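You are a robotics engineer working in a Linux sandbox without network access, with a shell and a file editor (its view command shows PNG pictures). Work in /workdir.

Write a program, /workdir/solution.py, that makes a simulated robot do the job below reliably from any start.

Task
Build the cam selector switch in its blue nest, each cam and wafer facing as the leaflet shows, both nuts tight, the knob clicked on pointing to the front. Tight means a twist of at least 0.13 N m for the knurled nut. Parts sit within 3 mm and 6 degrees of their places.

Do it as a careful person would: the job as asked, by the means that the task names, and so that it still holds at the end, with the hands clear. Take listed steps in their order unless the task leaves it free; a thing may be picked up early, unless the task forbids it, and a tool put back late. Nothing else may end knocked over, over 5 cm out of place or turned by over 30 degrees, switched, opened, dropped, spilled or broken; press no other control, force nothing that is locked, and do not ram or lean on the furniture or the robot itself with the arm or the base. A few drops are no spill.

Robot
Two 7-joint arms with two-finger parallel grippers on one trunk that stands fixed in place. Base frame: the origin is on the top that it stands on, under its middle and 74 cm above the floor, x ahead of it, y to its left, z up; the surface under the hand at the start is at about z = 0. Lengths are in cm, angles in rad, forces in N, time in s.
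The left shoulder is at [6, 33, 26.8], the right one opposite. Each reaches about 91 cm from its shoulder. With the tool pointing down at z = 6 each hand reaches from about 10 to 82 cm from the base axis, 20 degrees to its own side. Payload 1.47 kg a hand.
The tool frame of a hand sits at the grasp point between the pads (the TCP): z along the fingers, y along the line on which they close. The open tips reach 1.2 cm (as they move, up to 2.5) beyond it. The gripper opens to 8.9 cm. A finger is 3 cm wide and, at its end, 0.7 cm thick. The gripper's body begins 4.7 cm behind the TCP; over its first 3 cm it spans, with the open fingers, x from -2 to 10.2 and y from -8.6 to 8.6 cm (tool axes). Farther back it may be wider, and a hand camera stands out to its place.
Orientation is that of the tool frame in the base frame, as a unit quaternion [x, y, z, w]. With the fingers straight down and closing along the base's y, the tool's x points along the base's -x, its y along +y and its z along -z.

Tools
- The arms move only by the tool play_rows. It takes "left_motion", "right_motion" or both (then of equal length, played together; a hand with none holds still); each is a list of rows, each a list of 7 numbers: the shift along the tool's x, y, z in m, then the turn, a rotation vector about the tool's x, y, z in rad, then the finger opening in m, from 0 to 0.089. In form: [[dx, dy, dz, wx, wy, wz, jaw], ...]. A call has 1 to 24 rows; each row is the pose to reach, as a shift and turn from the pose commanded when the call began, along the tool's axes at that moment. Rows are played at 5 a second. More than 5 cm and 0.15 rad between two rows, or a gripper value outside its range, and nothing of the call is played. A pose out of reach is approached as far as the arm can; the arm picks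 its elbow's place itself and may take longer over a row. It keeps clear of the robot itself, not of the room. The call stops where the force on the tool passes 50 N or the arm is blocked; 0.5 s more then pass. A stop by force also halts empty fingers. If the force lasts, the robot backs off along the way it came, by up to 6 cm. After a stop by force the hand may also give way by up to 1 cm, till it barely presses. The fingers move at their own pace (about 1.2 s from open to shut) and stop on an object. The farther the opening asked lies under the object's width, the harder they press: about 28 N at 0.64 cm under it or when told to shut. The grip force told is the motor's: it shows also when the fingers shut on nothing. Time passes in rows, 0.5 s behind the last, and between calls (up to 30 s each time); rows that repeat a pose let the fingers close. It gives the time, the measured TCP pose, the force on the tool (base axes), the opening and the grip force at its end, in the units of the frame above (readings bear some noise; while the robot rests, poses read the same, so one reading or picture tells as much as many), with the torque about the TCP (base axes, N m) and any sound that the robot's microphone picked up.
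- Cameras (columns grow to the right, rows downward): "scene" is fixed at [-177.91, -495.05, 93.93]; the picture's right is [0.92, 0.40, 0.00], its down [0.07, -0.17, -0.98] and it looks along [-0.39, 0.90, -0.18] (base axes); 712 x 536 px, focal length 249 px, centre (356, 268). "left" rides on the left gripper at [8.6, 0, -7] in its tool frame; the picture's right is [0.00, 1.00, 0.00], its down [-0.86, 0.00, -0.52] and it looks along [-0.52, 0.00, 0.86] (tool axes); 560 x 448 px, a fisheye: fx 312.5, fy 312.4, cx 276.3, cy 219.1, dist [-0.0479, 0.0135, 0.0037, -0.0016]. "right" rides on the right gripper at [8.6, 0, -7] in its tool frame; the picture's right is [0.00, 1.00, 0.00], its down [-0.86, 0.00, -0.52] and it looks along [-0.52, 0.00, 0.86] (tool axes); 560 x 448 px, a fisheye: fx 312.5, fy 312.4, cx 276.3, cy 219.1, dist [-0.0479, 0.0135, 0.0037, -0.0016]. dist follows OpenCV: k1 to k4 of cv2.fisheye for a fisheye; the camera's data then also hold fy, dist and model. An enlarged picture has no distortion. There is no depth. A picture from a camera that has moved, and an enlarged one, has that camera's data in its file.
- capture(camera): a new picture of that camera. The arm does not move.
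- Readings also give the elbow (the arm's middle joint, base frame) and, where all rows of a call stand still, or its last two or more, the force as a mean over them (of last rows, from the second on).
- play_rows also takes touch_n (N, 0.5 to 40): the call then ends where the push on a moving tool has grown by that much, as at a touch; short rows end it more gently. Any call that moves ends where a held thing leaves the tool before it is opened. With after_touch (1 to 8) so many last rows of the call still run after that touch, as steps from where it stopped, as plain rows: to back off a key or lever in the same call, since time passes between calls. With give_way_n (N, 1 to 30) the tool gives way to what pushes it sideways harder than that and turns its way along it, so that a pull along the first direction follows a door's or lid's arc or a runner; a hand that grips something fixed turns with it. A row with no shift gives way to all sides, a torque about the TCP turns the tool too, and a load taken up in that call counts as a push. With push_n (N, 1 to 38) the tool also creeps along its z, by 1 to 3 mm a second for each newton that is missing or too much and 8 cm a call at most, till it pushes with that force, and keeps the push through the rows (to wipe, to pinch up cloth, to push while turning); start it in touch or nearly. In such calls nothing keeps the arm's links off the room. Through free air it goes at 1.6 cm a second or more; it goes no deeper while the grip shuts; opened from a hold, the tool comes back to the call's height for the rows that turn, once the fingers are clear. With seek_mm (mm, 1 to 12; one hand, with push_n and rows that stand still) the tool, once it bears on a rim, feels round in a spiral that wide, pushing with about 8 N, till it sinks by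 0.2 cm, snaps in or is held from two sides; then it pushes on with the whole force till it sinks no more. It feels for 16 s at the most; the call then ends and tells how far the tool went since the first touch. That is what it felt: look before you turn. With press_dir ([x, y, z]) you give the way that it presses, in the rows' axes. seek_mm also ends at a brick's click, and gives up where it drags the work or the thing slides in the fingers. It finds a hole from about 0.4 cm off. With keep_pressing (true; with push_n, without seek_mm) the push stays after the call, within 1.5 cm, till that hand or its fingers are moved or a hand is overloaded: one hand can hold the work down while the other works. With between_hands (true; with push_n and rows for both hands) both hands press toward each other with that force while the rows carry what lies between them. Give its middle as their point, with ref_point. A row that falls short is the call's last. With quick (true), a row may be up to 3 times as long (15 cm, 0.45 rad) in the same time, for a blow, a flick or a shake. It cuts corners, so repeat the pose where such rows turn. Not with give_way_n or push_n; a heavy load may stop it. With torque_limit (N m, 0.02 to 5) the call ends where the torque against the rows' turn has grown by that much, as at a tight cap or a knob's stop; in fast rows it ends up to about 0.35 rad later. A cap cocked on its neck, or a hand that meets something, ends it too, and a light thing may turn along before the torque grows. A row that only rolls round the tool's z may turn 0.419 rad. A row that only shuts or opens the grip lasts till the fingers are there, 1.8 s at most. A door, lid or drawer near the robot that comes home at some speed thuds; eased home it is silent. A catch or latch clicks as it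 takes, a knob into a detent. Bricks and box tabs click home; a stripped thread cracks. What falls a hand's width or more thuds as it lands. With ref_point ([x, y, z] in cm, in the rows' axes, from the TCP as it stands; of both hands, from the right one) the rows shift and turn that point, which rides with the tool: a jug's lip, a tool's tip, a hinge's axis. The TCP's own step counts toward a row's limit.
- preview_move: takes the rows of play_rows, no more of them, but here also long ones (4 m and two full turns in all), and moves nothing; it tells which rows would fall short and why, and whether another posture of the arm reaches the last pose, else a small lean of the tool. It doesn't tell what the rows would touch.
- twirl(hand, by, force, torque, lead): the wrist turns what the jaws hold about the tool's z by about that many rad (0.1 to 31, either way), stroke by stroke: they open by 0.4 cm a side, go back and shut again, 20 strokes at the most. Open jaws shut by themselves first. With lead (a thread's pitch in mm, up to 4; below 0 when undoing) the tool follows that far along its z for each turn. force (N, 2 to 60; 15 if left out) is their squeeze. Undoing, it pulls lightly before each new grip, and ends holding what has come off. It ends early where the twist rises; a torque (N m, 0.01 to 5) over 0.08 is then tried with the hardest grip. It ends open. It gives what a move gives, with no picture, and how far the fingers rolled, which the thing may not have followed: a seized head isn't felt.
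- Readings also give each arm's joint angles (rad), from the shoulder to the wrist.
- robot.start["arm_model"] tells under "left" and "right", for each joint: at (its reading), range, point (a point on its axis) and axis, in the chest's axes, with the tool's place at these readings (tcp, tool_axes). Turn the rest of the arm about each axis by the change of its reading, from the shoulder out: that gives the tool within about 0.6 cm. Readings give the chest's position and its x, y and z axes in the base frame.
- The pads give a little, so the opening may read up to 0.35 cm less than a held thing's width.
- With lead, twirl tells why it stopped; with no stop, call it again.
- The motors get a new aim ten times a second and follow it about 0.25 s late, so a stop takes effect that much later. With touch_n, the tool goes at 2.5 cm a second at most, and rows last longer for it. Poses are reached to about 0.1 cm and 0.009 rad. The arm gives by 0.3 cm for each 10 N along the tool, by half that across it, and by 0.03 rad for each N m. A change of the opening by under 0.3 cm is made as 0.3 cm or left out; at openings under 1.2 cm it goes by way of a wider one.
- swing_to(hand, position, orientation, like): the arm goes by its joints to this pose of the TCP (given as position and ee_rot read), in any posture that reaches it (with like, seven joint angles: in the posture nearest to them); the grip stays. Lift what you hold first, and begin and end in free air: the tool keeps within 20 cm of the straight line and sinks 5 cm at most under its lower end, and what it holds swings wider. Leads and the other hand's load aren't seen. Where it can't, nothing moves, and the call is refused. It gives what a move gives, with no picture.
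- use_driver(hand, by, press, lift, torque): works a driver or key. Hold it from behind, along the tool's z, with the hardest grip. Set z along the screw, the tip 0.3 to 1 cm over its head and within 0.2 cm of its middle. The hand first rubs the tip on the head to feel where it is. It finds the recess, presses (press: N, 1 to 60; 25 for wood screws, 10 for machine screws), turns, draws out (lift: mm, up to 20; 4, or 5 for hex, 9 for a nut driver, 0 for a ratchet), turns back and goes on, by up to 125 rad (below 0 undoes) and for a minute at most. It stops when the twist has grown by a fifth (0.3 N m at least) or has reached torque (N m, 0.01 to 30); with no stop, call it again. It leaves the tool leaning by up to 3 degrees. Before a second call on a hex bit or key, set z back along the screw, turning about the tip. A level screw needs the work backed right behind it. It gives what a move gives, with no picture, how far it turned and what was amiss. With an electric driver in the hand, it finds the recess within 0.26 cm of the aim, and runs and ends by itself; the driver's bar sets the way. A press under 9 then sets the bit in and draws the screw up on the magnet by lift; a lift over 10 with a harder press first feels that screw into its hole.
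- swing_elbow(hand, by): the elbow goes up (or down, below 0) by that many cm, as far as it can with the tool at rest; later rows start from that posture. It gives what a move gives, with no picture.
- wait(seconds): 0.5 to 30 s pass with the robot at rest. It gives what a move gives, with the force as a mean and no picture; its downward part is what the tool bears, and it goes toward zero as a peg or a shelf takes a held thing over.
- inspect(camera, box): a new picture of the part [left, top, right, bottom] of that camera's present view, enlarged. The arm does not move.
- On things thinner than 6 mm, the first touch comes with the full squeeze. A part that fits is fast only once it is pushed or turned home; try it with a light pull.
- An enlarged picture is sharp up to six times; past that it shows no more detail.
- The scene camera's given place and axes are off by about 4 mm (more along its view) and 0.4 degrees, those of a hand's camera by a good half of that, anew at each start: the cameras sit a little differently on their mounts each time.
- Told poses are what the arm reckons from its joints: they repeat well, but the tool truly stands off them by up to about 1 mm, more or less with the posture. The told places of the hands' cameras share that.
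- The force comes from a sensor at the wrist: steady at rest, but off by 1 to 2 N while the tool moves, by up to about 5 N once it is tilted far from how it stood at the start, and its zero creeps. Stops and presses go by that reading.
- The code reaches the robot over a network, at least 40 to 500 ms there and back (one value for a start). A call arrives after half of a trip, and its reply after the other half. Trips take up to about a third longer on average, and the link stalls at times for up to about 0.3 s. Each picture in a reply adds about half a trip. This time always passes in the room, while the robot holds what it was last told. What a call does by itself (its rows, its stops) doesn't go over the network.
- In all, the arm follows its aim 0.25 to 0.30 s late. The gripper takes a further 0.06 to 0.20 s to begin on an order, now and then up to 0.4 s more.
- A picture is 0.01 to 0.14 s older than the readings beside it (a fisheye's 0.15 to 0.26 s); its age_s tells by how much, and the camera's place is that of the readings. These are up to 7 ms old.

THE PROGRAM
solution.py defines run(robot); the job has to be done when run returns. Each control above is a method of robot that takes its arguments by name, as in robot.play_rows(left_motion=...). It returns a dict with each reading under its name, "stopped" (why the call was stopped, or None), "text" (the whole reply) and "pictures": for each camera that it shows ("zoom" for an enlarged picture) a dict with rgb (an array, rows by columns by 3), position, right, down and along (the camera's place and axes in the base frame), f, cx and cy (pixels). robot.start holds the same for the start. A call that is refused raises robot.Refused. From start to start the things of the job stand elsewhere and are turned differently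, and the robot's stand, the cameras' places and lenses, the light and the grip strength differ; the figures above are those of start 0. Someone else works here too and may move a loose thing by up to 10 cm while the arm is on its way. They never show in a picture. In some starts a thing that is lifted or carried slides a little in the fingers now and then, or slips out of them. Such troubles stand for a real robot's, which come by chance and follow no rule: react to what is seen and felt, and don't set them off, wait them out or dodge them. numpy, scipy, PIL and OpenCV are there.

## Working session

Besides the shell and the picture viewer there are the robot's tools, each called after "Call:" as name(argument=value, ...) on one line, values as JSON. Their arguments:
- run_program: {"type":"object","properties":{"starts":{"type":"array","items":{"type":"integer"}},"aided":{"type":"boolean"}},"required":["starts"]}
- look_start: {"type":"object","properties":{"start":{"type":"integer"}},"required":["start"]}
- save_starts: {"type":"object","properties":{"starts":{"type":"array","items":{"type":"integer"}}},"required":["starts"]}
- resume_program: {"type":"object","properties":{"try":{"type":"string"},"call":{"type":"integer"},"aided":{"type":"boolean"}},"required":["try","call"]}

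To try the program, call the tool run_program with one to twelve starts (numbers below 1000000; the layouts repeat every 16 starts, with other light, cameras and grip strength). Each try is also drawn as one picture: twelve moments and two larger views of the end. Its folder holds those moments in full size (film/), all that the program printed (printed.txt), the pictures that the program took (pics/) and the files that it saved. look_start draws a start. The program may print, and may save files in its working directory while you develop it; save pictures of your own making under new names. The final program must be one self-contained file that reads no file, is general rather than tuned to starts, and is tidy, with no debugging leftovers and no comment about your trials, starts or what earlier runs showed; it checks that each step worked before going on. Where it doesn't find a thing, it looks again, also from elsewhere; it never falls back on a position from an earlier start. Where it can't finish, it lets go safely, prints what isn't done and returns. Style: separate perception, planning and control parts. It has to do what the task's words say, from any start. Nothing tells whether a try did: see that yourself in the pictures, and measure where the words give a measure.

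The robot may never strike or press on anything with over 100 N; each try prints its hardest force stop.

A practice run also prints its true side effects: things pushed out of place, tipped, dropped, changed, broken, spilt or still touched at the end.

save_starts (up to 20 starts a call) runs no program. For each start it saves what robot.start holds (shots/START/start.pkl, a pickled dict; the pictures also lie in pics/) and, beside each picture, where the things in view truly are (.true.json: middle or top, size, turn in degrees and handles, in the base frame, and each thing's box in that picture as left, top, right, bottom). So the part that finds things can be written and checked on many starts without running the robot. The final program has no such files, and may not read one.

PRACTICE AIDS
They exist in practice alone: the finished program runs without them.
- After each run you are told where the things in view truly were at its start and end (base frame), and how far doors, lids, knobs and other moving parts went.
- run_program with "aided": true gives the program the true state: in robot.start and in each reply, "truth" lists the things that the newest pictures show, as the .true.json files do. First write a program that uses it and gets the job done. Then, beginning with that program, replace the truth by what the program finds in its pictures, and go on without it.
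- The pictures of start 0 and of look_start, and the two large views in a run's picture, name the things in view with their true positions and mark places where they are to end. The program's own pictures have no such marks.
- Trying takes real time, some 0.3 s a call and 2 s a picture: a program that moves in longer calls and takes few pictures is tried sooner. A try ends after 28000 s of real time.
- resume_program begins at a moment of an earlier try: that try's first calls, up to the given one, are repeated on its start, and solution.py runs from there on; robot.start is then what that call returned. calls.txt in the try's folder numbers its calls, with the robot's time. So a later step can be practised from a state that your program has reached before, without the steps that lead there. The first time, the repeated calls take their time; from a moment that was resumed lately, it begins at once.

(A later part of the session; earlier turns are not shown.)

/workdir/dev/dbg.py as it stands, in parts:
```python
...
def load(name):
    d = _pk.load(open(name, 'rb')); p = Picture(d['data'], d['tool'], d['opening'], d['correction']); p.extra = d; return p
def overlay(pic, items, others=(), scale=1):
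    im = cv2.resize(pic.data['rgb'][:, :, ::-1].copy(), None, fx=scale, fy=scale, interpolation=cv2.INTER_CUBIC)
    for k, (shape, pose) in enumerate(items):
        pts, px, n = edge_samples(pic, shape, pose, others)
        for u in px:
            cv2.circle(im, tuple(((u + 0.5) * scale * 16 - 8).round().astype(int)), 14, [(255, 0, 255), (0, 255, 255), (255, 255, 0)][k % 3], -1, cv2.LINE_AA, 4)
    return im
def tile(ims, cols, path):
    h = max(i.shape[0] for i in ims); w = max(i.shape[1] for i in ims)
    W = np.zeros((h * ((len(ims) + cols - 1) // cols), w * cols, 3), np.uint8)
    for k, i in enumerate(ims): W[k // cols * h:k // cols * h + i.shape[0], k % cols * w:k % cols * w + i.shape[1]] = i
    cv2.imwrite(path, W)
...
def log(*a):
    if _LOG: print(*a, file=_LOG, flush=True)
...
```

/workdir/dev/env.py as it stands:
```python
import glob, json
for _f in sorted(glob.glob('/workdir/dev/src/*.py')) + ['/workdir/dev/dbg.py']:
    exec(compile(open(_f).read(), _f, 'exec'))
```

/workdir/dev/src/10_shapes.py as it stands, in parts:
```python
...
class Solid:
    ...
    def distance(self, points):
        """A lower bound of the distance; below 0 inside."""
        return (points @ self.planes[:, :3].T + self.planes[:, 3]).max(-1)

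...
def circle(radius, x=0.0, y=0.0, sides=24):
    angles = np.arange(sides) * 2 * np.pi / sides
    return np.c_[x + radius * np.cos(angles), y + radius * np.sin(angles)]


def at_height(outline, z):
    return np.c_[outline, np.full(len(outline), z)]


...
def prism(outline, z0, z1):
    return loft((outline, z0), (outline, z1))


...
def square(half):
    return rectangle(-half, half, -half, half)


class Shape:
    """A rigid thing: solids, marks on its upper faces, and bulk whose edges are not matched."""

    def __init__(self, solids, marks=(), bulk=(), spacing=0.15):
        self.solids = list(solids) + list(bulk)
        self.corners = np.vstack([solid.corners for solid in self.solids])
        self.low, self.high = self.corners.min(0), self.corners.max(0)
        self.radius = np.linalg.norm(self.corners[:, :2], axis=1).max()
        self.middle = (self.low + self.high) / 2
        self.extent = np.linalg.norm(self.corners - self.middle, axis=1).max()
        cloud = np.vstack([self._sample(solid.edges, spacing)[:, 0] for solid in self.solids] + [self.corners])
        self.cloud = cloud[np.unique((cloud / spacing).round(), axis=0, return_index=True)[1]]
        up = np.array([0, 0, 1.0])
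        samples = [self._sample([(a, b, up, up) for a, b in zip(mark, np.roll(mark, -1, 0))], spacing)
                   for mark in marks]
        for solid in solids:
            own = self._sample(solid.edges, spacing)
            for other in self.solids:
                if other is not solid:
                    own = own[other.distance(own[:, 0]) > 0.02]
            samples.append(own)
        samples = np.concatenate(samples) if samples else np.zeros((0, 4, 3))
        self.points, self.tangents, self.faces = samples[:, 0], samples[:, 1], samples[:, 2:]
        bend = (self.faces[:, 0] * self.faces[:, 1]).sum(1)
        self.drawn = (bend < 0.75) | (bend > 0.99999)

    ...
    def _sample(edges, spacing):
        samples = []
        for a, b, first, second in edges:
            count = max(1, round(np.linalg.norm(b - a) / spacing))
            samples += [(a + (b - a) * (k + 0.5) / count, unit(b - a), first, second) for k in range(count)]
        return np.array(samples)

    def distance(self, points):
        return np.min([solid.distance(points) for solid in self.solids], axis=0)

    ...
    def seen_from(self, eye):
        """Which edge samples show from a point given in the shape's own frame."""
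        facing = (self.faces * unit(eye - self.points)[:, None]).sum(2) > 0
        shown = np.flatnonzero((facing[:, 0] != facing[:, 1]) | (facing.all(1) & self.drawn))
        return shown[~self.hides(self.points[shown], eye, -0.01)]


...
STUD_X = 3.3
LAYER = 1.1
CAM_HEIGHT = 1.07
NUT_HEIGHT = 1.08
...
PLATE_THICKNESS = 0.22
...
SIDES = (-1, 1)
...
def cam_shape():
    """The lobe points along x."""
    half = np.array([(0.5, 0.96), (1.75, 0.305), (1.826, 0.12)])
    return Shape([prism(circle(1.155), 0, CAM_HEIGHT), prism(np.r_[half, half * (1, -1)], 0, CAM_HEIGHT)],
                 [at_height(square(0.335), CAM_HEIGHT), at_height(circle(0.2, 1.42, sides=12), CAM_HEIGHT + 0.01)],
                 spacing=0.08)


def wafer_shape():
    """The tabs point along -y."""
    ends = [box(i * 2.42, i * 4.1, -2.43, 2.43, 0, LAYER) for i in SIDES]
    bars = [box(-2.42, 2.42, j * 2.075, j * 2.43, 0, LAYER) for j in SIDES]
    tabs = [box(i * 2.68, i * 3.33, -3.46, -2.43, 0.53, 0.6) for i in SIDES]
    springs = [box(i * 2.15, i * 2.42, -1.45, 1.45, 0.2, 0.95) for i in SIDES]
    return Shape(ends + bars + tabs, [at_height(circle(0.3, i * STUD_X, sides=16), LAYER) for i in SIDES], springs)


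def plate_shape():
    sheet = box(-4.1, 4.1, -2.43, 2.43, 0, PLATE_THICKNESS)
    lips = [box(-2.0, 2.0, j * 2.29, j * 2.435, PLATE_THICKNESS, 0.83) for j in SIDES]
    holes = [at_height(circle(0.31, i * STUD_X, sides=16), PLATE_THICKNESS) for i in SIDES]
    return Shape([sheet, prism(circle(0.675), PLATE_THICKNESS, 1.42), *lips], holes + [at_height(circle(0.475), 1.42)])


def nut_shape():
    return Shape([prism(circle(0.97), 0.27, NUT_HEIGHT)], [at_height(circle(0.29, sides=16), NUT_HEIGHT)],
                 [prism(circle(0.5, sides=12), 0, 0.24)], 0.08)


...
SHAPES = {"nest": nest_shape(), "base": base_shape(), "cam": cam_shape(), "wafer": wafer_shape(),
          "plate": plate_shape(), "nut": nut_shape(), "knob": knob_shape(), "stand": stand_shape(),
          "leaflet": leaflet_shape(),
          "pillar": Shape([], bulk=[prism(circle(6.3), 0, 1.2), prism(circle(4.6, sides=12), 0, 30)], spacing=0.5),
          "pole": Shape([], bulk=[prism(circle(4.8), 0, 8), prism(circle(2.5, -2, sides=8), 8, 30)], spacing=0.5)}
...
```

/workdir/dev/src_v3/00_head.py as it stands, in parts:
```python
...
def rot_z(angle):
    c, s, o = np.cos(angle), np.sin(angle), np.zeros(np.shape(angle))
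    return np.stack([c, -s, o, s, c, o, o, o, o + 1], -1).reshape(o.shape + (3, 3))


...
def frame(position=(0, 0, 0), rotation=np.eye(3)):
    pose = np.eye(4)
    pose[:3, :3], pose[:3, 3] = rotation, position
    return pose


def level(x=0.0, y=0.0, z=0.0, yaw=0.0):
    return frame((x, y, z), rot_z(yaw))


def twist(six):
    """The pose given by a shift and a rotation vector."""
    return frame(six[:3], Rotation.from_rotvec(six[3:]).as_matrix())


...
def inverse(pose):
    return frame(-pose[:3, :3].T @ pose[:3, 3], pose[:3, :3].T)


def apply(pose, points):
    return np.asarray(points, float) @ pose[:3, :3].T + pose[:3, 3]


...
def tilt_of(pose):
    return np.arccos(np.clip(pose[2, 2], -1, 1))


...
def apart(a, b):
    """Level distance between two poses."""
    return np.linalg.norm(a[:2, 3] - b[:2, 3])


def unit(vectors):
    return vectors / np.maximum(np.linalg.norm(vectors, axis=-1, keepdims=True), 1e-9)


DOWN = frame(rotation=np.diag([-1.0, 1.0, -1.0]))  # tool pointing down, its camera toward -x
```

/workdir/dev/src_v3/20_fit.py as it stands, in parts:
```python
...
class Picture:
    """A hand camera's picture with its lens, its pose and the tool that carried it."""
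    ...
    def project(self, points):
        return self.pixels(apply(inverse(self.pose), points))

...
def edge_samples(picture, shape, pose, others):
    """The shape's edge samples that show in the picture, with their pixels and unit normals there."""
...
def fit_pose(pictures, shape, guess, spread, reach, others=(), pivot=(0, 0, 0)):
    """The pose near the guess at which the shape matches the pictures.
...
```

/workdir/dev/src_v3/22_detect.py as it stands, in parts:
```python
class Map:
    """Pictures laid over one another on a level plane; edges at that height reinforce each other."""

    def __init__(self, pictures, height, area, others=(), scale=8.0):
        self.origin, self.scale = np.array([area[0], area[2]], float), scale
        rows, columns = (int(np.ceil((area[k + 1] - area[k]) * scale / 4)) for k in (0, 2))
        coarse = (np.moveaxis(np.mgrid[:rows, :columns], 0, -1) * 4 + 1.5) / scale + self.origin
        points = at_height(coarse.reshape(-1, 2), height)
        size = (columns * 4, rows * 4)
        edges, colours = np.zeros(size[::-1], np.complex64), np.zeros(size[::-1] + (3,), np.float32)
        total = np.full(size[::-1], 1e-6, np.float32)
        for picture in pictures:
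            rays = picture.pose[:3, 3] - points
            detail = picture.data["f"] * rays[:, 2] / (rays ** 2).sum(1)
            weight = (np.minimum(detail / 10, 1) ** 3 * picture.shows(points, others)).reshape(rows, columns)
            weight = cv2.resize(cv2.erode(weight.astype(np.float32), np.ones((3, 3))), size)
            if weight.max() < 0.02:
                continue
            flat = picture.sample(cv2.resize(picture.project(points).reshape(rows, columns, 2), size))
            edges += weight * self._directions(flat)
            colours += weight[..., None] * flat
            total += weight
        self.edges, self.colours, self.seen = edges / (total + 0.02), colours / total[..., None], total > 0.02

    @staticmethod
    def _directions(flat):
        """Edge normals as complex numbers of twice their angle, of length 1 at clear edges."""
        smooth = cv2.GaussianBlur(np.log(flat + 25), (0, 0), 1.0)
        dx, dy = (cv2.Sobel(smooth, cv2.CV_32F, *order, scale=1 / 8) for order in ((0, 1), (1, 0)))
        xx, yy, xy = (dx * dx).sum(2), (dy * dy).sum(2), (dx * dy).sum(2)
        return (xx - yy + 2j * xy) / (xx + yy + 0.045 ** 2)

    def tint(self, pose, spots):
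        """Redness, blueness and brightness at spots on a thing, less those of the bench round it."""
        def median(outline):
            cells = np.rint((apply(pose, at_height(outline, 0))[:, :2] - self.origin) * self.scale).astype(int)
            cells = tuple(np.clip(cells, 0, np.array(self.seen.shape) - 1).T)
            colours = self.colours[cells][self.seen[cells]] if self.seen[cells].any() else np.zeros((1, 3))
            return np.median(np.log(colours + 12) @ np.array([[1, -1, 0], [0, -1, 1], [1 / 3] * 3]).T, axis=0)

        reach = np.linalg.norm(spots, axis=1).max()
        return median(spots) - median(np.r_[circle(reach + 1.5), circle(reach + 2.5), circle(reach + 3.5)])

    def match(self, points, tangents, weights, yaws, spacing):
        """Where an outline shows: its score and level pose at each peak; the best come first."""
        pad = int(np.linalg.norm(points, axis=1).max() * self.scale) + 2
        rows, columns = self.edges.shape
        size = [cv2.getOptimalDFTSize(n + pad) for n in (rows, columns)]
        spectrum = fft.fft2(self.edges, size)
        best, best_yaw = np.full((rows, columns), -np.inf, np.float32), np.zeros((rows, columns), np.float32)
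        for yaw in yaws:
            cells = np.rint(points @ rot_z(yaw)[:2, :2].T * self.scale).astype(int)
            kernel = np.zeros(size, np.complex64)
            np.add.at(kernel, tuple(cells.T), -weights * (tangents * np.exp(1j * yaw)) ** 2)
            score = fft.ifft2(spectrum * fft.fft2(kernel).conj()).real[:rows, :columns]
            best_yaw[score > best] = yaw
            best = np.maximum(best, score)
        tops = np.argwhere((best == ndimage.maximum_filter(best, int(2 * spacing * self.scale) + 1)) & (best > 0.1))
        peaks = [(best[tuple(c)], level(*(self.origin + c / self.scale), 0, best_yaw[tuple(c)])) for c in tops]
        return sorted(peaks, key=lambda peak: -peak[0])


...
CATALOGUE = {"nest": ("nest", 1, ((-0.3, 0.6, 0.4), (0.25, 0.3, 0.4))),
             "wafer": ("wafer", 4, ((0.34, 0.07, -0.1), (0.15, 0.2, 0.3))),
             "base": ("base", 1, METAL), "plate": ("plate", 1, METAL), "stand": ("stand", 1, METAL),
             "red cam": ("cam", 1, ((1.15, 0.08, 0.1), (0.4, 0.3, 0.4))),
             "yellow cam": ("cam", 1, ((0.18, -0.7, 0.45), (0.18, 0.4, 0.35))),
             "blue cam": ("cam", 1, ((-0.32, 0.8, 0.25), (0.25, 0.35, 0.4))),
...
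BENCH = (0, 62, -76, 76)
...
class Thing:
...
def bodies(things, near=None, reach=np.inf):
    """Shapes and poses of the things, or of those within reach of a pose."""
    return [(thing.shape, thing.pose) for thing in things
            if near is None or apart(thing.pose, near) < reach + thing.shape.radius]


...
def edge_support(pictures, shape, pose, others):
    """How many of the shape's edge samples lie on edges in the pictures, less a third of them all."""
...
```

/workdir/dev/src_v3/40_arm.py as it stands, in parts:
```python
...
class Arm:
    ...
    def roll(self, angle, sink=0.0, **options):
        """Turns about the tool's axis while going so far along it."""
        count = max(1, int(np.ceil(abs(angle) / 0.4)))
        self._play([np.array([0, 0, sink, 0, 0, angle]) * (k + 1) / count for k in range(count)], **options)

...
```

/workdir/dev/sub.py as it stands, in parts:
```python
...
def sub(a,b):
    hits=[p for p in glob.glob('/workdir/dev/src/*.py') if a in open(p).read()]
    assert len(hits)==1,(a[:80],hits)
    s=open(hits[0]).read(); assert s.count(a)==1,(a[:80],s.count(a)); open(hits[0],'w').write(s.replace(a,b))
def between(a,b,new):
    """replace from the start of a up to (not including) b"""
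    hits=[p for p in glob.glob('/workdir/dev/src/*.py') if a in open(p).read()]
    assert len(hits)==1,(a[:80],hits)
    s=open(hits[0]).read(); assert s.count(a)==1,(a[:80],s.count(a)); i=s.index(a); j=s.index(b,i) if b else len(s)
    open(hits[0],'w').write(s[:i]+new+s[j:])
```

View /tmp/a.png

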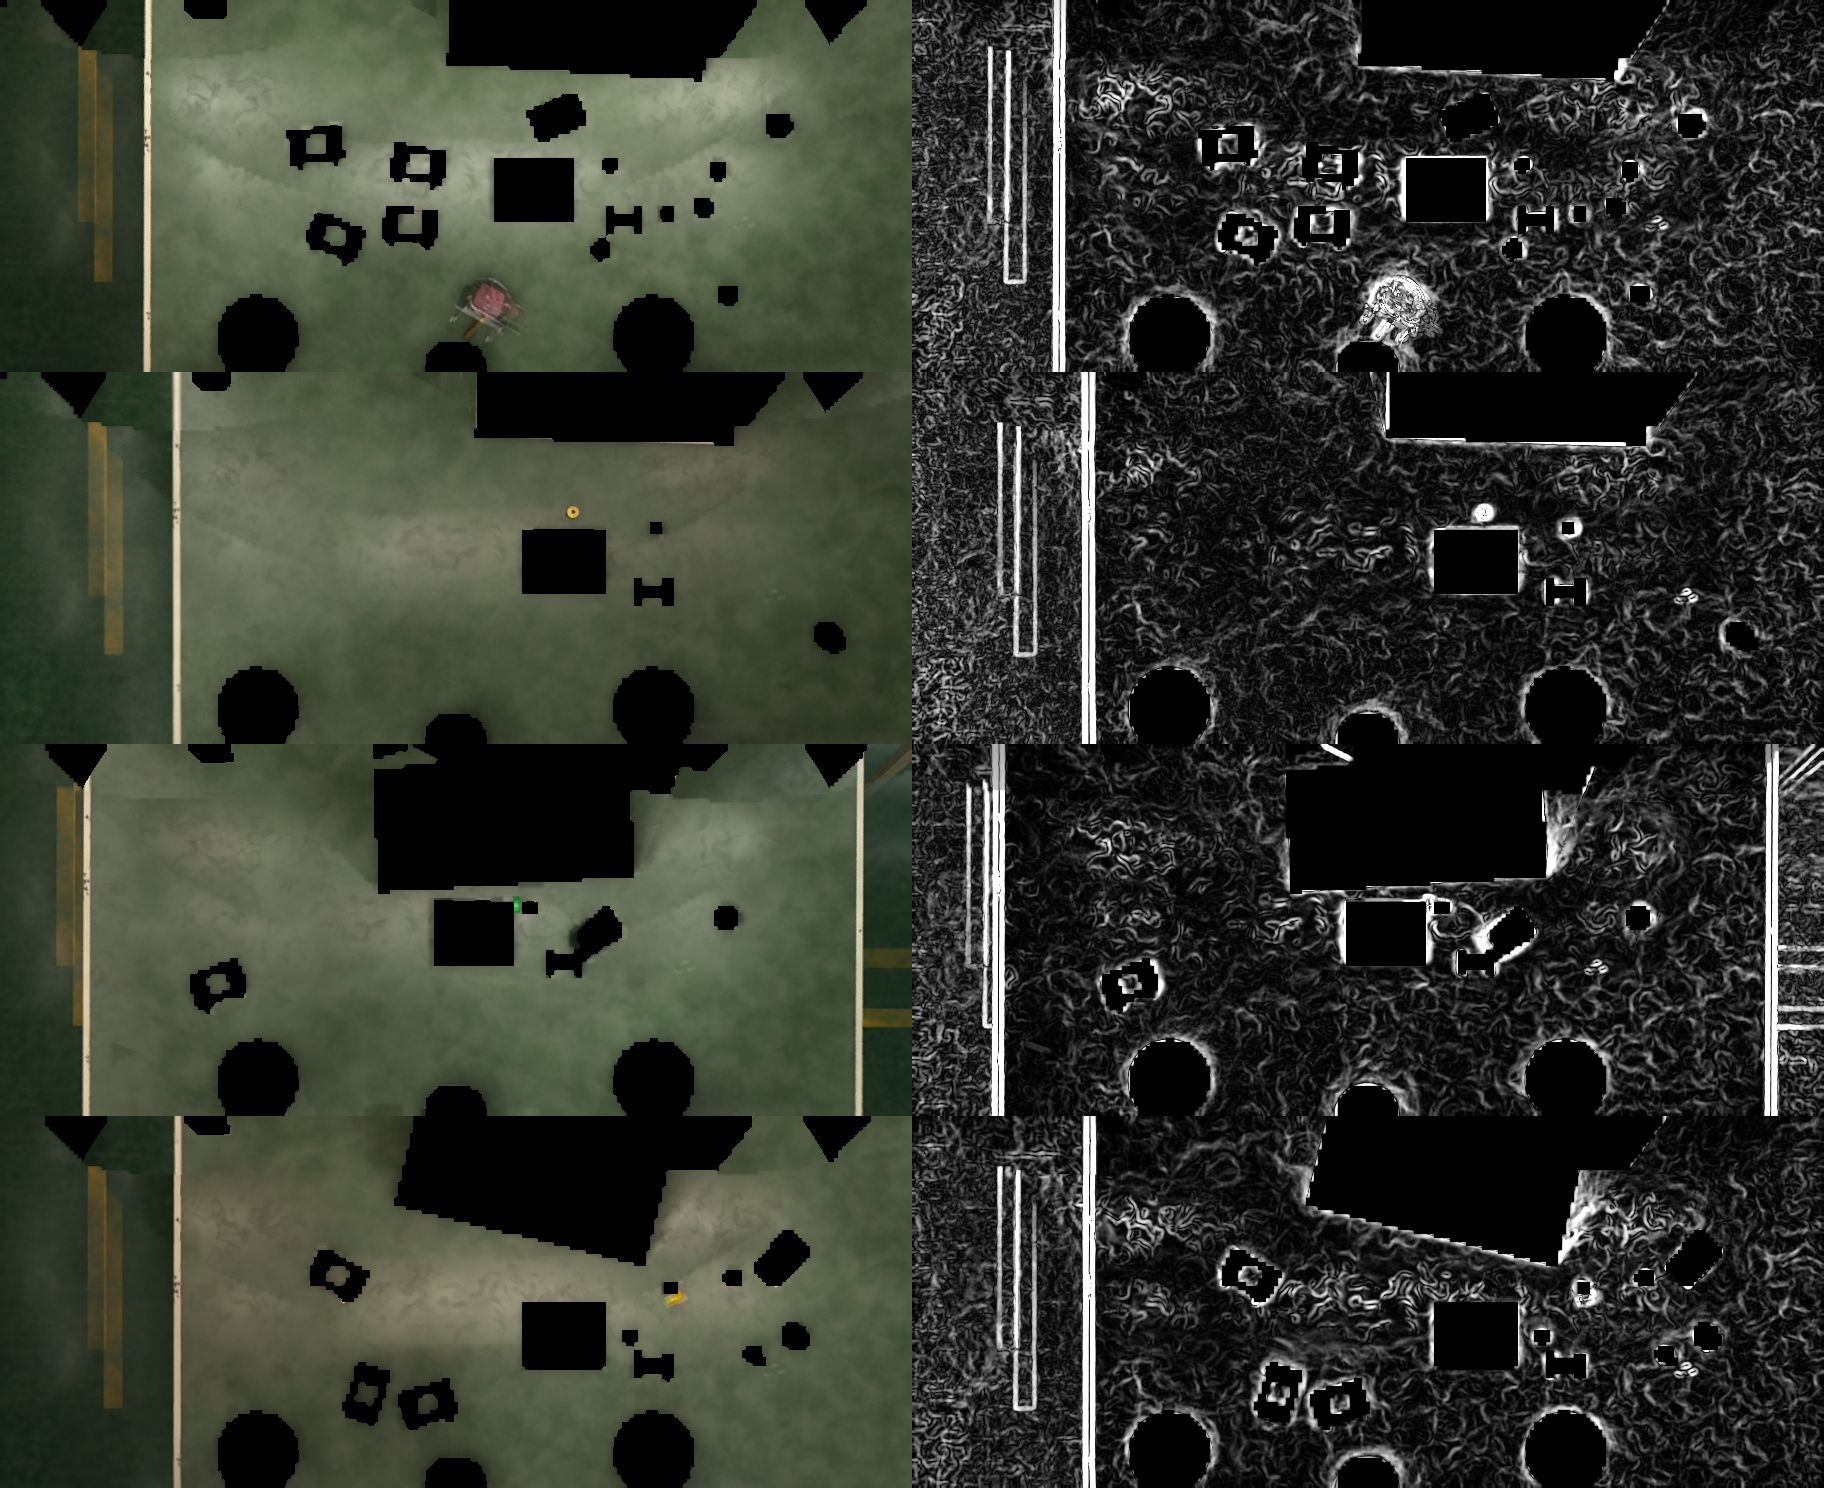

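```bash
cd /workdir; cat dev/sub.py; cat > /tmp/e.py <<'E'
exec(open('/workdir/dev/sub.py').read())
sub('''    """A rigid thing: solids, marks on its upper faces, and bulk whose edges are not matched."""''',
    '''    """A rigid thing: solids, marks on its upper faces and its underside, and bulk whose edges are not matched."""''')
sub('''        up = np.array([0, 0, 1.0])
        samples = [self._sample([(a, b, up, up) for a, b in zip(mark, np.roll(mark, -1, 0))], spacing)
                   for mark in marks]
''','''        samples = []
        for mark in marks:
            face = UP if mark[0, 2] > 0 else -UP
            samples.append(self._sample([(a, b, face, face) for a, b in zip(mark, np.roll(mark, -1, 0))], spacing))
''')
sub('''DOWN = frame(rotation=np.diag([-1.0, 1.0, -1.0]))''','''def scattered_directions(count):
    """Unit vectors spread evenly over the sphere."""
    z, angles = 1 - (2 * np.arange(count) + 1) / count, np.arange(count) * np.pi * (3 - np.sqrt(5))
    return np.c_[np.sqrt(1 - z ** 2) * np.cos(angles), np.sqrt(1 - z ** 2) * np.sin(angles), z]


UP = np.array([0.0, 0.0, 1.0])
DOWN = frame(rotation=np.diag([-1.0, 1.0, -1.0]))''')
sub('''    """The lobe points along x."""
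    half = np.array([(0.5, 0.96), (1.75, 0.305), (1.826, 0.12)])
    return Shape([prism(circle(1.155), 0, CAM_HEIGHT), prism(np.r_[half, half * (1, -1)], 0, CAM_HEIGHT)],
                 [at_height(square(0.335), CAM_HEIGHT), at_height(circle(0.2, 1.42, sides=12), CAM_HEIGHT + 0.01)],
                 spacing=0.08)
''','''    """The lobe points along x and bears a dot on top."""
    half = np.array([(0.5, 0.96), (1.75, 0.305), (1.826, 0.12)])
    dot = at_height(circle(0.2, 1.42, sides=12), CAM_HEIGHT + 0.01)
    return Shape([prism(circle(1.155), 0, CAM_HEIGHT), prism(np.r_[half, half * (1, -1)], 0, CAM_HEIGHT)],
                 [dot] + [at_height(square(0.335), z) for z in (0, CAM_HEIGHT)], spacing=0.08)
''')
sub('''    return Shape(ends + bars + tabs, [at_height(circle(0.3, i * STUD_X, sides=16), LAYER) for i in SIDES], springs)
''','''    holes = [at_height(circle(0.3, i * STUD_X, sides=16), z) for i in SIDES for z in (0, LAYER)]
    return Shape(ends + bars + tabs, holes, springs)
''')
sub('''    holes = [at_height(circle(0.31, i * STUD_X, sides=16), PLATE_THICKNESS) for i in SIDES]
    return Shape([sheet, prism(circle(0.675), PLATE_THICKNESS, 1.42), *lips], holes + [at_height(circle(0.475), 1.42)])
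''','''    holes = [at_height(circle(0.31, i * STUD_X, sides=16), z) for i in SIDES for z in (0, PLATE_THICKNESS)]
    bore = [at_height(circle(0.475), z) for z in (0, 1.42)]
    return Shape([sheet, prism(circle(0.675), PLATE_THICKNESS, 1.42), *lips], holes + bore)
''')
sub('''    return Shape([prism(circle(0.97), 0.27, NUT_HEIGHT)], [at_height(circle(0.29, sides=16), NUT_HEIGHT)],
                 [prism(circle(0.5, sides=12), 0, 0.24)], 0.08)
''','''    """A knurled rim over a narrow boss."""
    bore = [at_height(circle(0.29, sides=16), NUT_HEIGHT), at_height(circle(0.33, sides=16), 0)]
    return Shape([prism(circle(0.97), 0.27, NUT_HEIGHT), prism(circle(0.58), 0, 0.24)], bore, spacing=0.08)
''')
sub('''class Map:
''','''def edge_directions(rgb):
    """Edge normals, with rows as the first axis, as complex numbers of twice their angle; of length 1 at clear edges."""
    smooth = cv2.GaussianBlur(np.log(rgb + 25), (0, 0), 1.0)
    dx, dy = (cv2.Sobel(smooth, cv2.CV_32F, *order, scale=1 / 8) for order in ((0, 1), (1, 0)))
    xx, yy, xy = (dx * dx).sum(2), (dy * dy).sum(2), (dx * dy).sum(2)
    return (xx - yy + 2j * xy) / (xx + yy + 0.045 ** 2)


def outline_scores(spectrum, cells, tangents, weights):
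    """How well an outline lies on the edges with that spectrum, for each cell as its origin."""
    kernel = np.zeros(spectrum.shape, np.complex64)
    np.add.at(kernel, tuple(np.rint(cells).astype(int).T), -weights * tangents ** 2)
    return fft.ifft2(spectrum * fft.fft2(kernel).conj()).real


def tints(colours):
    """Redness, blueness and brightness."""
    return np.log(colours + 12) @ np.array([[1, -1, 0], [0, -1, 1], [1 / 3] * 3]).T


class Map:
''')
sub('self._directions(flat)','edge_directions(flat)')
between('''    @staticmethod
    def _directions(flat):''','''    def tint(self''','')
sub('''        """Redness, blueness and brightness at spots on a thing, less those of the bench round it."""''','''        """The tint at spots on a thing, less that of the bench round it."""''')
sub('''            return np.median(np.log(colours + 12) @ np.array([[1, -1, 0], [0, -1, 1], [1 / 3] * 3]).T, axis=0)''','''            return np.median(tints(colours), axis=0)''')
sub('''            cells = np.rint(points @ rot_z(yaw)[:2, :2].T * self.scale).astype(int)
            kernel = np.zeros(size, np.complex64)
            np.add.at(kernel, tuple(cells.T), -weights * (tangents * np.exp(1j * yaw)) ** 2)
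            score = fft.ifft2(spectrum * fft.fft2(kernel).conj()).real[:rows, :columns]
''','''            cells = points @ rot_z(yaw)[:2, :2].T * self.scale
            score = outline_scores(spectrum, cells, tangents * np.exp(1j * yaw), weights)[:rows, :columns]
''')
E
python3 /tmp/e.py; grep -n "def between" -A8 dev/sub.py; grep -n "def tint" -B3 -A3 dev/src/22_detect.py
```

```text
import glob
def sub(a,b):
    hits=[p for p in glob.glob('/workdir/dev/src/*.py') if a in open(p).read()]
    assert len(hits)==1,(a[:80],hits)
    s=open(hits[0]).read(); assert s.count(a)==1,(a[:80],s.count(a)); open(hits[0],'w').write(s.replace(a,b))
def between(a,b,new):
    """replace from the start of a up to (not including) b"""
    hits=[p for p in glob.glob('/workdir/dev/src/*.py') if a in open(p).read()]
    assert len(hits)==1,(a[:80],hits)
    s=open(hits[0]).read(); assert s.count(a)==1,(a[:80],s.count(a)); i=s.index(a); j=s.index(b,i) if b else len(s)
    open(hits[0],'w').write(s[:i]+new+s[j:])
6:def between(a,b,new):
7-    """replace from the start of a up to (not including) b"""
8-    hits=[p for p in glob.glob('/workdir/dev/src/*.py') if a in open(p).read()]
9-    assert len(hits)==1,(a[:80],hits)
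10-    s=open(hits[0]).read(); assert s.count(a)==1,(a[:80],s.count(a)); i=s.index(a); j=s.index(b,i) if b else len(s)
11-    open(hits[0],'w').write(s[:i]+new+s[j:])
13-    return fft.ifft2(spectrum * fft.fft2(kernel).conj()).real
14-
15-
16:def tints(colours):
17-    """Redness, blueness and brightness."""
18-    return np.log(colours + 12) @ np.array([[1, -1, 0], [0, -1, 1], [1 / 3] * 3]).T
19-
--
42-            total += weight
43-        self.edges, self.colours, self.seen = edges / (total + 0.02), colours / total[..., None], total > 0.02
44-
45:    def tint(self, pose, spots):
46-        """The tint at spots on a thing, less that of the bench round it."""
47-        def median(outline):
48-            cells = np.rint((apply(pose, at_height(outline, 0))[:, :2] - self.origin) * self.scale).astype(int)
```

```bash
cd /workdir; cat > dev/src/23_search.py <<'E'
def odd_spots(pictures, area, things, name):
    """Places besides the known things where the bench shows that part's colour, as pairs of a score and a pose."""
    chart = Map(pictures, 0, area, bodies(things), scale=4.0)
    tint, seen = tints(chart.colours), chart.seen[..., None].astype(float)

    def blurred(values, width):
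        return ndimage.gaussian_filter(values * seen, (width * chart.scale, width * chart.scale, 0))

    contrast = tint - blurred(tint, 4) / (blurred(1, 4) + 1e-9)
    usual, scatter = CATALOGUE[name][2]
    odds = (contrast / (0.04, 0.05, 0.15)) ** 2 - ((contrast - usual) / scatter) ** 2
    radius = SHAPES[CATALOGUE[name][0]].radius
    score = blurred(np.clip(odds.sum(2, keepdims=True) / 12, 0, 1), 0.35 * radius)[..., 0]
    tops = np.argwhere((score == ndimage.maximum_filter(score, int(4 * radius * chart.scale))) & (score > 0.1))
    return [(score[tuple(cell)], level(*(chart.origin + cell / chart.scale), 1)) for cell in tops]


class Silhouette:
    """The edges of a picture round a point, without those of the known things, blurred for a coarse match."""

    def __init__(self, picture, centre, reach, cell, others):
        self.picture, self.centre = picture, centre
        self.scale = np.linalg.norm(centre - picture.pose[:3, 3]) / picture.data["f"] / cell
        self.size = cv2.getOptimalDFTSize(int(2.2 * reach / cell))
        self.corner = picture.project(centre) - self.size / 2 / self.scale
        fine = 3 * self.scale
        smooth = cv2.GaussianBlur(picture.rgb, (0, 0), max(0.1, 0.4 / fine))
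        edges = edge_directions(cv2.warpAffine(smooth, np.c_[fine * np.eye(2), 1 - fine * self.corner], (3 * self.size,) * 2,
                                               borderMode=cv2.BORDER_REPLICATE))
        known = np.zeros(edges.shape, np.uint8)
        for i, (shape, pose) in enumerate(others):
            for pixel in edge_samples(picture, shape, pose, others[:i] + others[i + 1:])[1]:
                cv2.circle(known, tuple(np.rint((pixel - self.corner) * fine + 1).astype(int)), int(0.45 / cell), 1, -1)
        edges = ndimage.gaussian_filter(edges * (1 - known), 3.0)[1::3, 1::3]
        self.spectrum = fft.fft2(edges.astype(np.complex64))

    def cells(self, points):
        return ((self.picture.project(points) - self.corner) * self.scale)[..., ::-1]

    def scores(self, points, tangents):
        """For an outline given round the centre: its score at each cell to which the centre may be shifted."""
        cells = self.cells(self.centre + points)
        along = unit(self.cells(self.centre + points + 0.02 * tangents) - cells)
        return outline_scores(self.spectrum, cells - self.cells(self.centre), along @ (1, 1j), 1 / len(points))


def rough_poses(pictures, shape, centre, reach, others):
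    """For turns of the shape all round, the place within reach of a point where it matches best; the best come first."""
    cell = 0.06 + 0.05 * shape.extent
    views = [Silhouette(picture, centre, np.linalg.norm(reach) + shape.extent, cell, others) for picture in pictures]
    places = centre + np.mgrid[tuple(slice(-one, one + 0.01, cell) for one in reach)].reshape(3, -1).T
    places = places[places[:, 2] > 0]
    lookups = [tuple(np.clip(np.rint(view.cells(places)).astype(int), 0, view.size - 1).T) for view in views]
    directions = scattered_directions(170)
    outlines = [shape.seen_from(shape.middle + 25 * direction) for direction in directions]
    rated = []
    for up in directions:
        tipped = Rotation.align_vectors([UP], [up])[0].as_matrix()
        clear = places[:, 2] > -((shape.corners - shape.middle) @ up).min() - 1.5 * cell
        for turn in rot_z(np.arange(24) * np.pi / 12) @ tipped if clear.any() else ():
            total = 0.0
            for view, lookup in zip(views, lookups):
                shown = outlines[(directions @ ((view.picture.pose[:3, 3] - centre) @ turn)).argmax()]
                total += view.scores((shape.points[shown] - shape.middle) @ turn.T, shape.tangents[shown] @ turn.T)[lookup]
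            best = (total * clear).argmax()
            rated.append((total[best], frame(places[best], turn) @ frame(-shape.middle)))
    return [pose for _, pose in sorted(rated, key=lambda pair: -pair[0])]


def sunk(shape, pose, others):
    """How deep the shape would stand in the bench or in other things."""
    points = apply(pose, shape.cloud)
    return -min([points[:, 2].min()] + [other.distance(apply(inverse(place), points)).min() for other, place in others])


def search_pose(pictures, shape, centre, reach, others):
    """The best fit of a shape that may lie any way up within reach of a point, or None."""
    def fitted(guess, shift, turn):
        return fit_pose(pictures, shape, guess, [shift] * 3 + [turn] * 3, 2 * shift, others, shape.middle)

    def support(fit):
        return edge_support(pictures, shape, fit.pose, others) - 1000 * (sunk(shape, fit.pose, others) > 0.25)

    rough, guesses = 0.12 + 0.07 * shape.extent, []
    for pose in rough_poses(pictures, shape, centre, reach, others)[:300]:
        outline = apply(pose, shape.cloud[::10])
        known = any(shape.distance(apply(inverse(guess), outline)).max() < rough for guess in guesses)
        if len(guesses) < 10 and not known and sunk(shape, pose, others) < 1.5 * rough:
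            guesses.append(pose)
    if not guesses:
        return None
    best = max((fitted(guess, rough, 0.15) for guess in guesses), key=support)
    middle = frame(shape.middle * UP)
    twins = [best.pose @ middle @ twist(np.r_[0, 0, 0, np.pi * axis]) @ inverse(middle) for axis in np.eye(3)]
    fits = [best] + [fitted(twin, 0.2, 0.05) for twin in twins]
    log('  twins', [(round(fit.share, 2), round(support(fit))) for fit in fits])  # DBG
    best = max(fits, key=support)
    return best if best.share > 0.72 and support(best) > 0 else None


E
cat > dev/test_search.py <<'E'
exec(open('/workdir/dev/env.py').read())
import sys, time
log = print
def unpack(d): return Picture(d['data'], d['tool'], d['opening'], d['correction'])
def ours(n):
    for a, b in (('cam', n.split()[0] + ' cam'), ('wafer', 'wafer'), ('plate', 'plate'), ('nut', 'nut'), ('knob', 'knob'), ('thermo', 'base')):
        if a in n: return b
ims = []
for n in sys.argv[2:]:
    c = _pk.load(open('cases/c%s.pkl' % n, 'rb'))
    things = [Thing(*t) for v in c['state']['things'].values() for t in v]
    name = c['state']['text'][4:].split(' slipped')[0].split(' is not')[0]
    if sys.argv[1] == 'spots':
        x, y = c['place'][:2, 3]
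        print(n, name, 'slip at %.0f %.0f' % (x, y), [t['centre'] for t, _ in c['zooms'].values() if ours(t['name']) == name])
        for key, area in (('around', (x - 18, x + 18, y - 18, y + 18)), ('survey', BENCH)):
            s = sorted(odd_spots([unpack(d) for d in c[key]], area, things, name), key=lambda p: -p[0])
            print('   ', key, len(s), ['%.2f (%.1f %.1f)' % (a, *b[:2, 3]) for a, b in s[:5]])
        continue
    for t, views in c['zooms'].values():
        if t['centre'][2] > 4 and not (n == '83'): continue
        ps = [unpack(d) for d in views]; kind = CATALOGUE[ours(t['name'])][0]
        centre = np.array(t['centre']) + (0.5, -0.5, 0); centre[2] = 1.5 if centre[2] < 4 else 6
        others = bodies([u for u in things if not (u.kind == kind and apart(u.pose, level(*t['centre'])) < 0.7)], level(*centre), 10)
        t0 = time.time()
        fit = search_pose(ps, SHAPES[kind], centre, np.array([2, 2, 1.5]) * (1 if kind in ('cam', 'nut') else 2), others)
        print(n, t['name'], t['centre'], t['yaw'], t['tilt'], '->', fit and (apply(fit.pose, SHAPES[kind].middle), np.degrees(tilt_of(fit.pose)).round(), round(fit.share, 2)), '%.0f s' % (time.time() - t0), flush=True)
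        if fit: ims += [cv2.resize(overlay(p, [(SHAPES[kind], fit.pose)], others), (300, 300), interpolation=cv2.INTER_AREA) for p in ps]
if ims: tile(ims, 6, '/tmp/a.png')
E
python3 dev/test_search.py spots 80 81 82 83 85 87 88 89 91 92; python3 dev/test_search.py pose 80 81 82 83 85 87 88 89 91 92
```

```text
80 yellow cam slip at 33 -18 [[32.9, -20.0, 1.0]]
    around 1 ['0.89 (32.5 -20.3)']
    survey 17 ['0.99 (61.0 -76.0)', '0.99 (16.0 -73.8)', '0.99 (16.0 -68.8)', '0.99 (52.0 65.0)', '0.99 (17.2 62.2)']
81 base slip at 23 -11 [[10.1, -3.9, 2.0]]
    around 1 ['0.87 (11.7 -5.3)']
    survey 3 ['0.85 (11.5 -5.8)', '0.65 (50.2 61.2)', '0.62 (18.5 58.8)']
82 nut slip at 34 -19 [[38.5, -19.3, 0.6]]
    around 5 ['1.00 (38.3 -19.6)', '0.49 (24.3 -16.8)', '0.28 (52.0 -3.1)', '0.24 (34.5 -34.1)', '0.13 (50.5 -25.6)']
    survey 90 ['1.00 (16.2 57.0)', '1.00 (16.2 57.2)', '1.00 (16.5 57.0)', '1.00 (16.5 57.2)', '1.00 (16.8 57.0)']
83 wafer slip at 30 -13 [[30.1, -11.4, 5.2]]
    around 0 []
    survey 3 ['0.72 (61.8 52.8)', '0.62 (18.5 59.0)', '0.34 (0.0 51.5)']
85 blue cam slip at 27 -22 [[22.2, -23.4, 1.0]]
    around 2 ['0.93 (31.5 -30.0)', '0.90 (21.8 -23.2)']
    survey 18 ['0.99 (16.0 -68.5)', '0.99 (16.0 -73.0)', '0.97 (16.8 62.2)', '0.97 (26.2 -76.0)', '0.97 (26.2 -71.0)']
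87 blue cam slip at 29 -23 [[24.0, -51.8, 1.0]]
    around 0 []
    survey 12 ['0.99 (50.5 59.8)', '0.99 (17.0 57.2)', '0.92 (44.2 48.2)', '0.89 (23.5 -52.0)', '0.85 (61.8 46.5)']
88 yellow cam slip at 30 -34 [[31.8, -36.6, 1.0]]
    around 1 ['0.77 (31.0 -36.2)']
    survey 20 ['0.99 (50.5 59.8)', '0.98 (15.2 57.0)', '0.95 (39.8 58.2)', '0.93 (26.0 57.5)', '0.93 (45.2 47.5)']
89 green cam slip at 30 -4 [[35.1, -10.1, 1.0]]
    around 1 ['0.30 (36.1 -10.1)']
    survey 20 ['0.99 (16.0 -68.5)', '0.98 (17.0 62.2)', '0.97 (61.8 4.5)', '0.97 (26.2 -76.0)', '0.97 (26.2 -70.2)']
91 yellow cam slip at 31 -15 [[30.6, -42.2, 1.0]]
    around 1 ['0.15 (25.1 -12.6)']
    survey 14 ['0.99 (43.8 61.0)', '0.99 (50.2 61.5)', '0.99 (17.2 59.0)', '0.99 (27.8 59.0)', '0.94 (61.8 54.0)']
92 yellow cam slip at 30 -14 [[29.5, -19.1, 1.0]]
    around 1 ['0.88 (29.1 -19.7)']
    survey 21 ['1.00 (61.8 -76.0)', '0.99 (16.2 -68.5)', '0.99 (16.5 -73.2)', '0.99 (16.8 62.2)', '0.99 (50.2 64.8)']
  twins [(np.float64(0.96), 377), (np.float64(0.94), 361), (np.float64(0.64), 139), (np.float64(0.64), 142)]
80 yellow switch cam [32.9, -20.0, 1.0] 67.0 90 -> (array([ 32.888, -19.959,   1.062]), np.float64(90.0), np.float64(0.96)) 6 s
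  twins [(np.float64(0.8), 476), (np.float64(0.43), -1109), (np.float64(0.39), -1168), (np.float64(0.77), -595)]
81 oven thermostat [10.1, -3.9, 2.0] -120.0 109 -> (array([10.059, -3.928,  2.759]), np.float64(108.0), np.float64(0.8)) 7 s
  twins [(np.float64(0.97), 394), (np.float64(0.94), -770), (np.float64(0.94), -770), (np.float64(0.97), 394)]
82 knurled nut [38.5, -19.3, 0.6] -140.0 180 -> (array([ 38.417, -19.399,   0.547]), np.float64(180.0), np.float64(0.97)) 8 s
  twins [(np.float64(0.97), 803), (np.float64(0.89), 675), (np.float64(0.96), 785), (np.float64(0.89), 697)]
83 contact wafer [30.1, -11.4, 5.2] -90.0 12 -> (array([ 30.154, -11.413,   5.235]), np.float64(168.0), np.float64(0.97)) 9 s
  twins [(np.float64(0.95), 725), (np.float64(0.86), -559), (np.float64(0.86), -559), (np.float64(0.96), 725)]
83 selector front plate [36.4, -2.7, 1.3] 83.0 9 -> (array([36.455, -2.609,  1.425]), np.float64(9.0), np.float64(0.95)) 8 s
  twins [(np.float64(0.93), 375), (np.float64(0.91), 365), (np.float64(0.69), 171), (np.float64(0.69), 175)]
85 blue switch cam [22.2, -23.4, 1.0] -119.0 90 -> (array([ 22.148, -23.303,   1.037]), np.float64(90.0), np.float64(0.93)) 6 s
  twins [(np.float64(0.97), 393), (np.float64(0.95), 387), (np.float64(0.59), 141), (np.float64(0.6), 142)]
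87 blue switch cam [24.0, -51.8, 1.0] -17.0 90 -> (array([ 23.999, -51.789,   0.992]), np.float64(90.0), np.float64(0.97)) 6 s
  twins [(np.float64(0.97), 407), (np.float64(0.96), 391), (np.float64(0.66), 176), (np.float64(0.67), 181)]
88 yellow switch cam [31.8, -36.6, 1.0] -59.0 90 -> (array([ 31.735, -36.589,   1.029]), np.float64(90.0), np.float64(0.97)) 6 s
  twins [(np.float64(0.97), 387), (np.float64(0.95), 369), (np.float64(0.66), 171), (np.float64(0.66), 172)]
89 green switch cam [35.1, -10.1, 1.0] 4.0 90 -> (array([ 35.1  , -10.129,   1.042]), np.float64(90.0), np.float64(0.97)) 7 s
  twins [(np.float64(0.98), 689), (np.float64(0.9), 426), (np.float64(0.9), 426), (np.float64(0.98), 689)]
89 selector front plate [30.3, -23.4, 1.7] -56.0 13 -> (array([ 30.345, -23.428,   1.728]), np.float64(14.0), np.float64(0.98)) 7 s
  twins [(np.float64(0.91), 357), (np.float64(0.92), 351), (np.float64(0.62), 133), (np.float64(0.61), 136)]
91 yellow switch cam [30.6, -42.2, 1.0] 75.0 90 -> (array([ 30.578, -42.212,   1.011]), np.float64(90.0), np.float64(0.91)) 6 s
  twins [(np.float64(0.98), 400), (np.float64(0.96), 387), (np.float64(0.74), 181), (np.float64(0.74), 183)]
92 yellow switch cam [29.5, -19.1, 1.0] 83.0 90 -> (array([ 29.508, -19.12 ,   1.052]), np.float64(90.0), np.float64(0.98)) 6 s
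```

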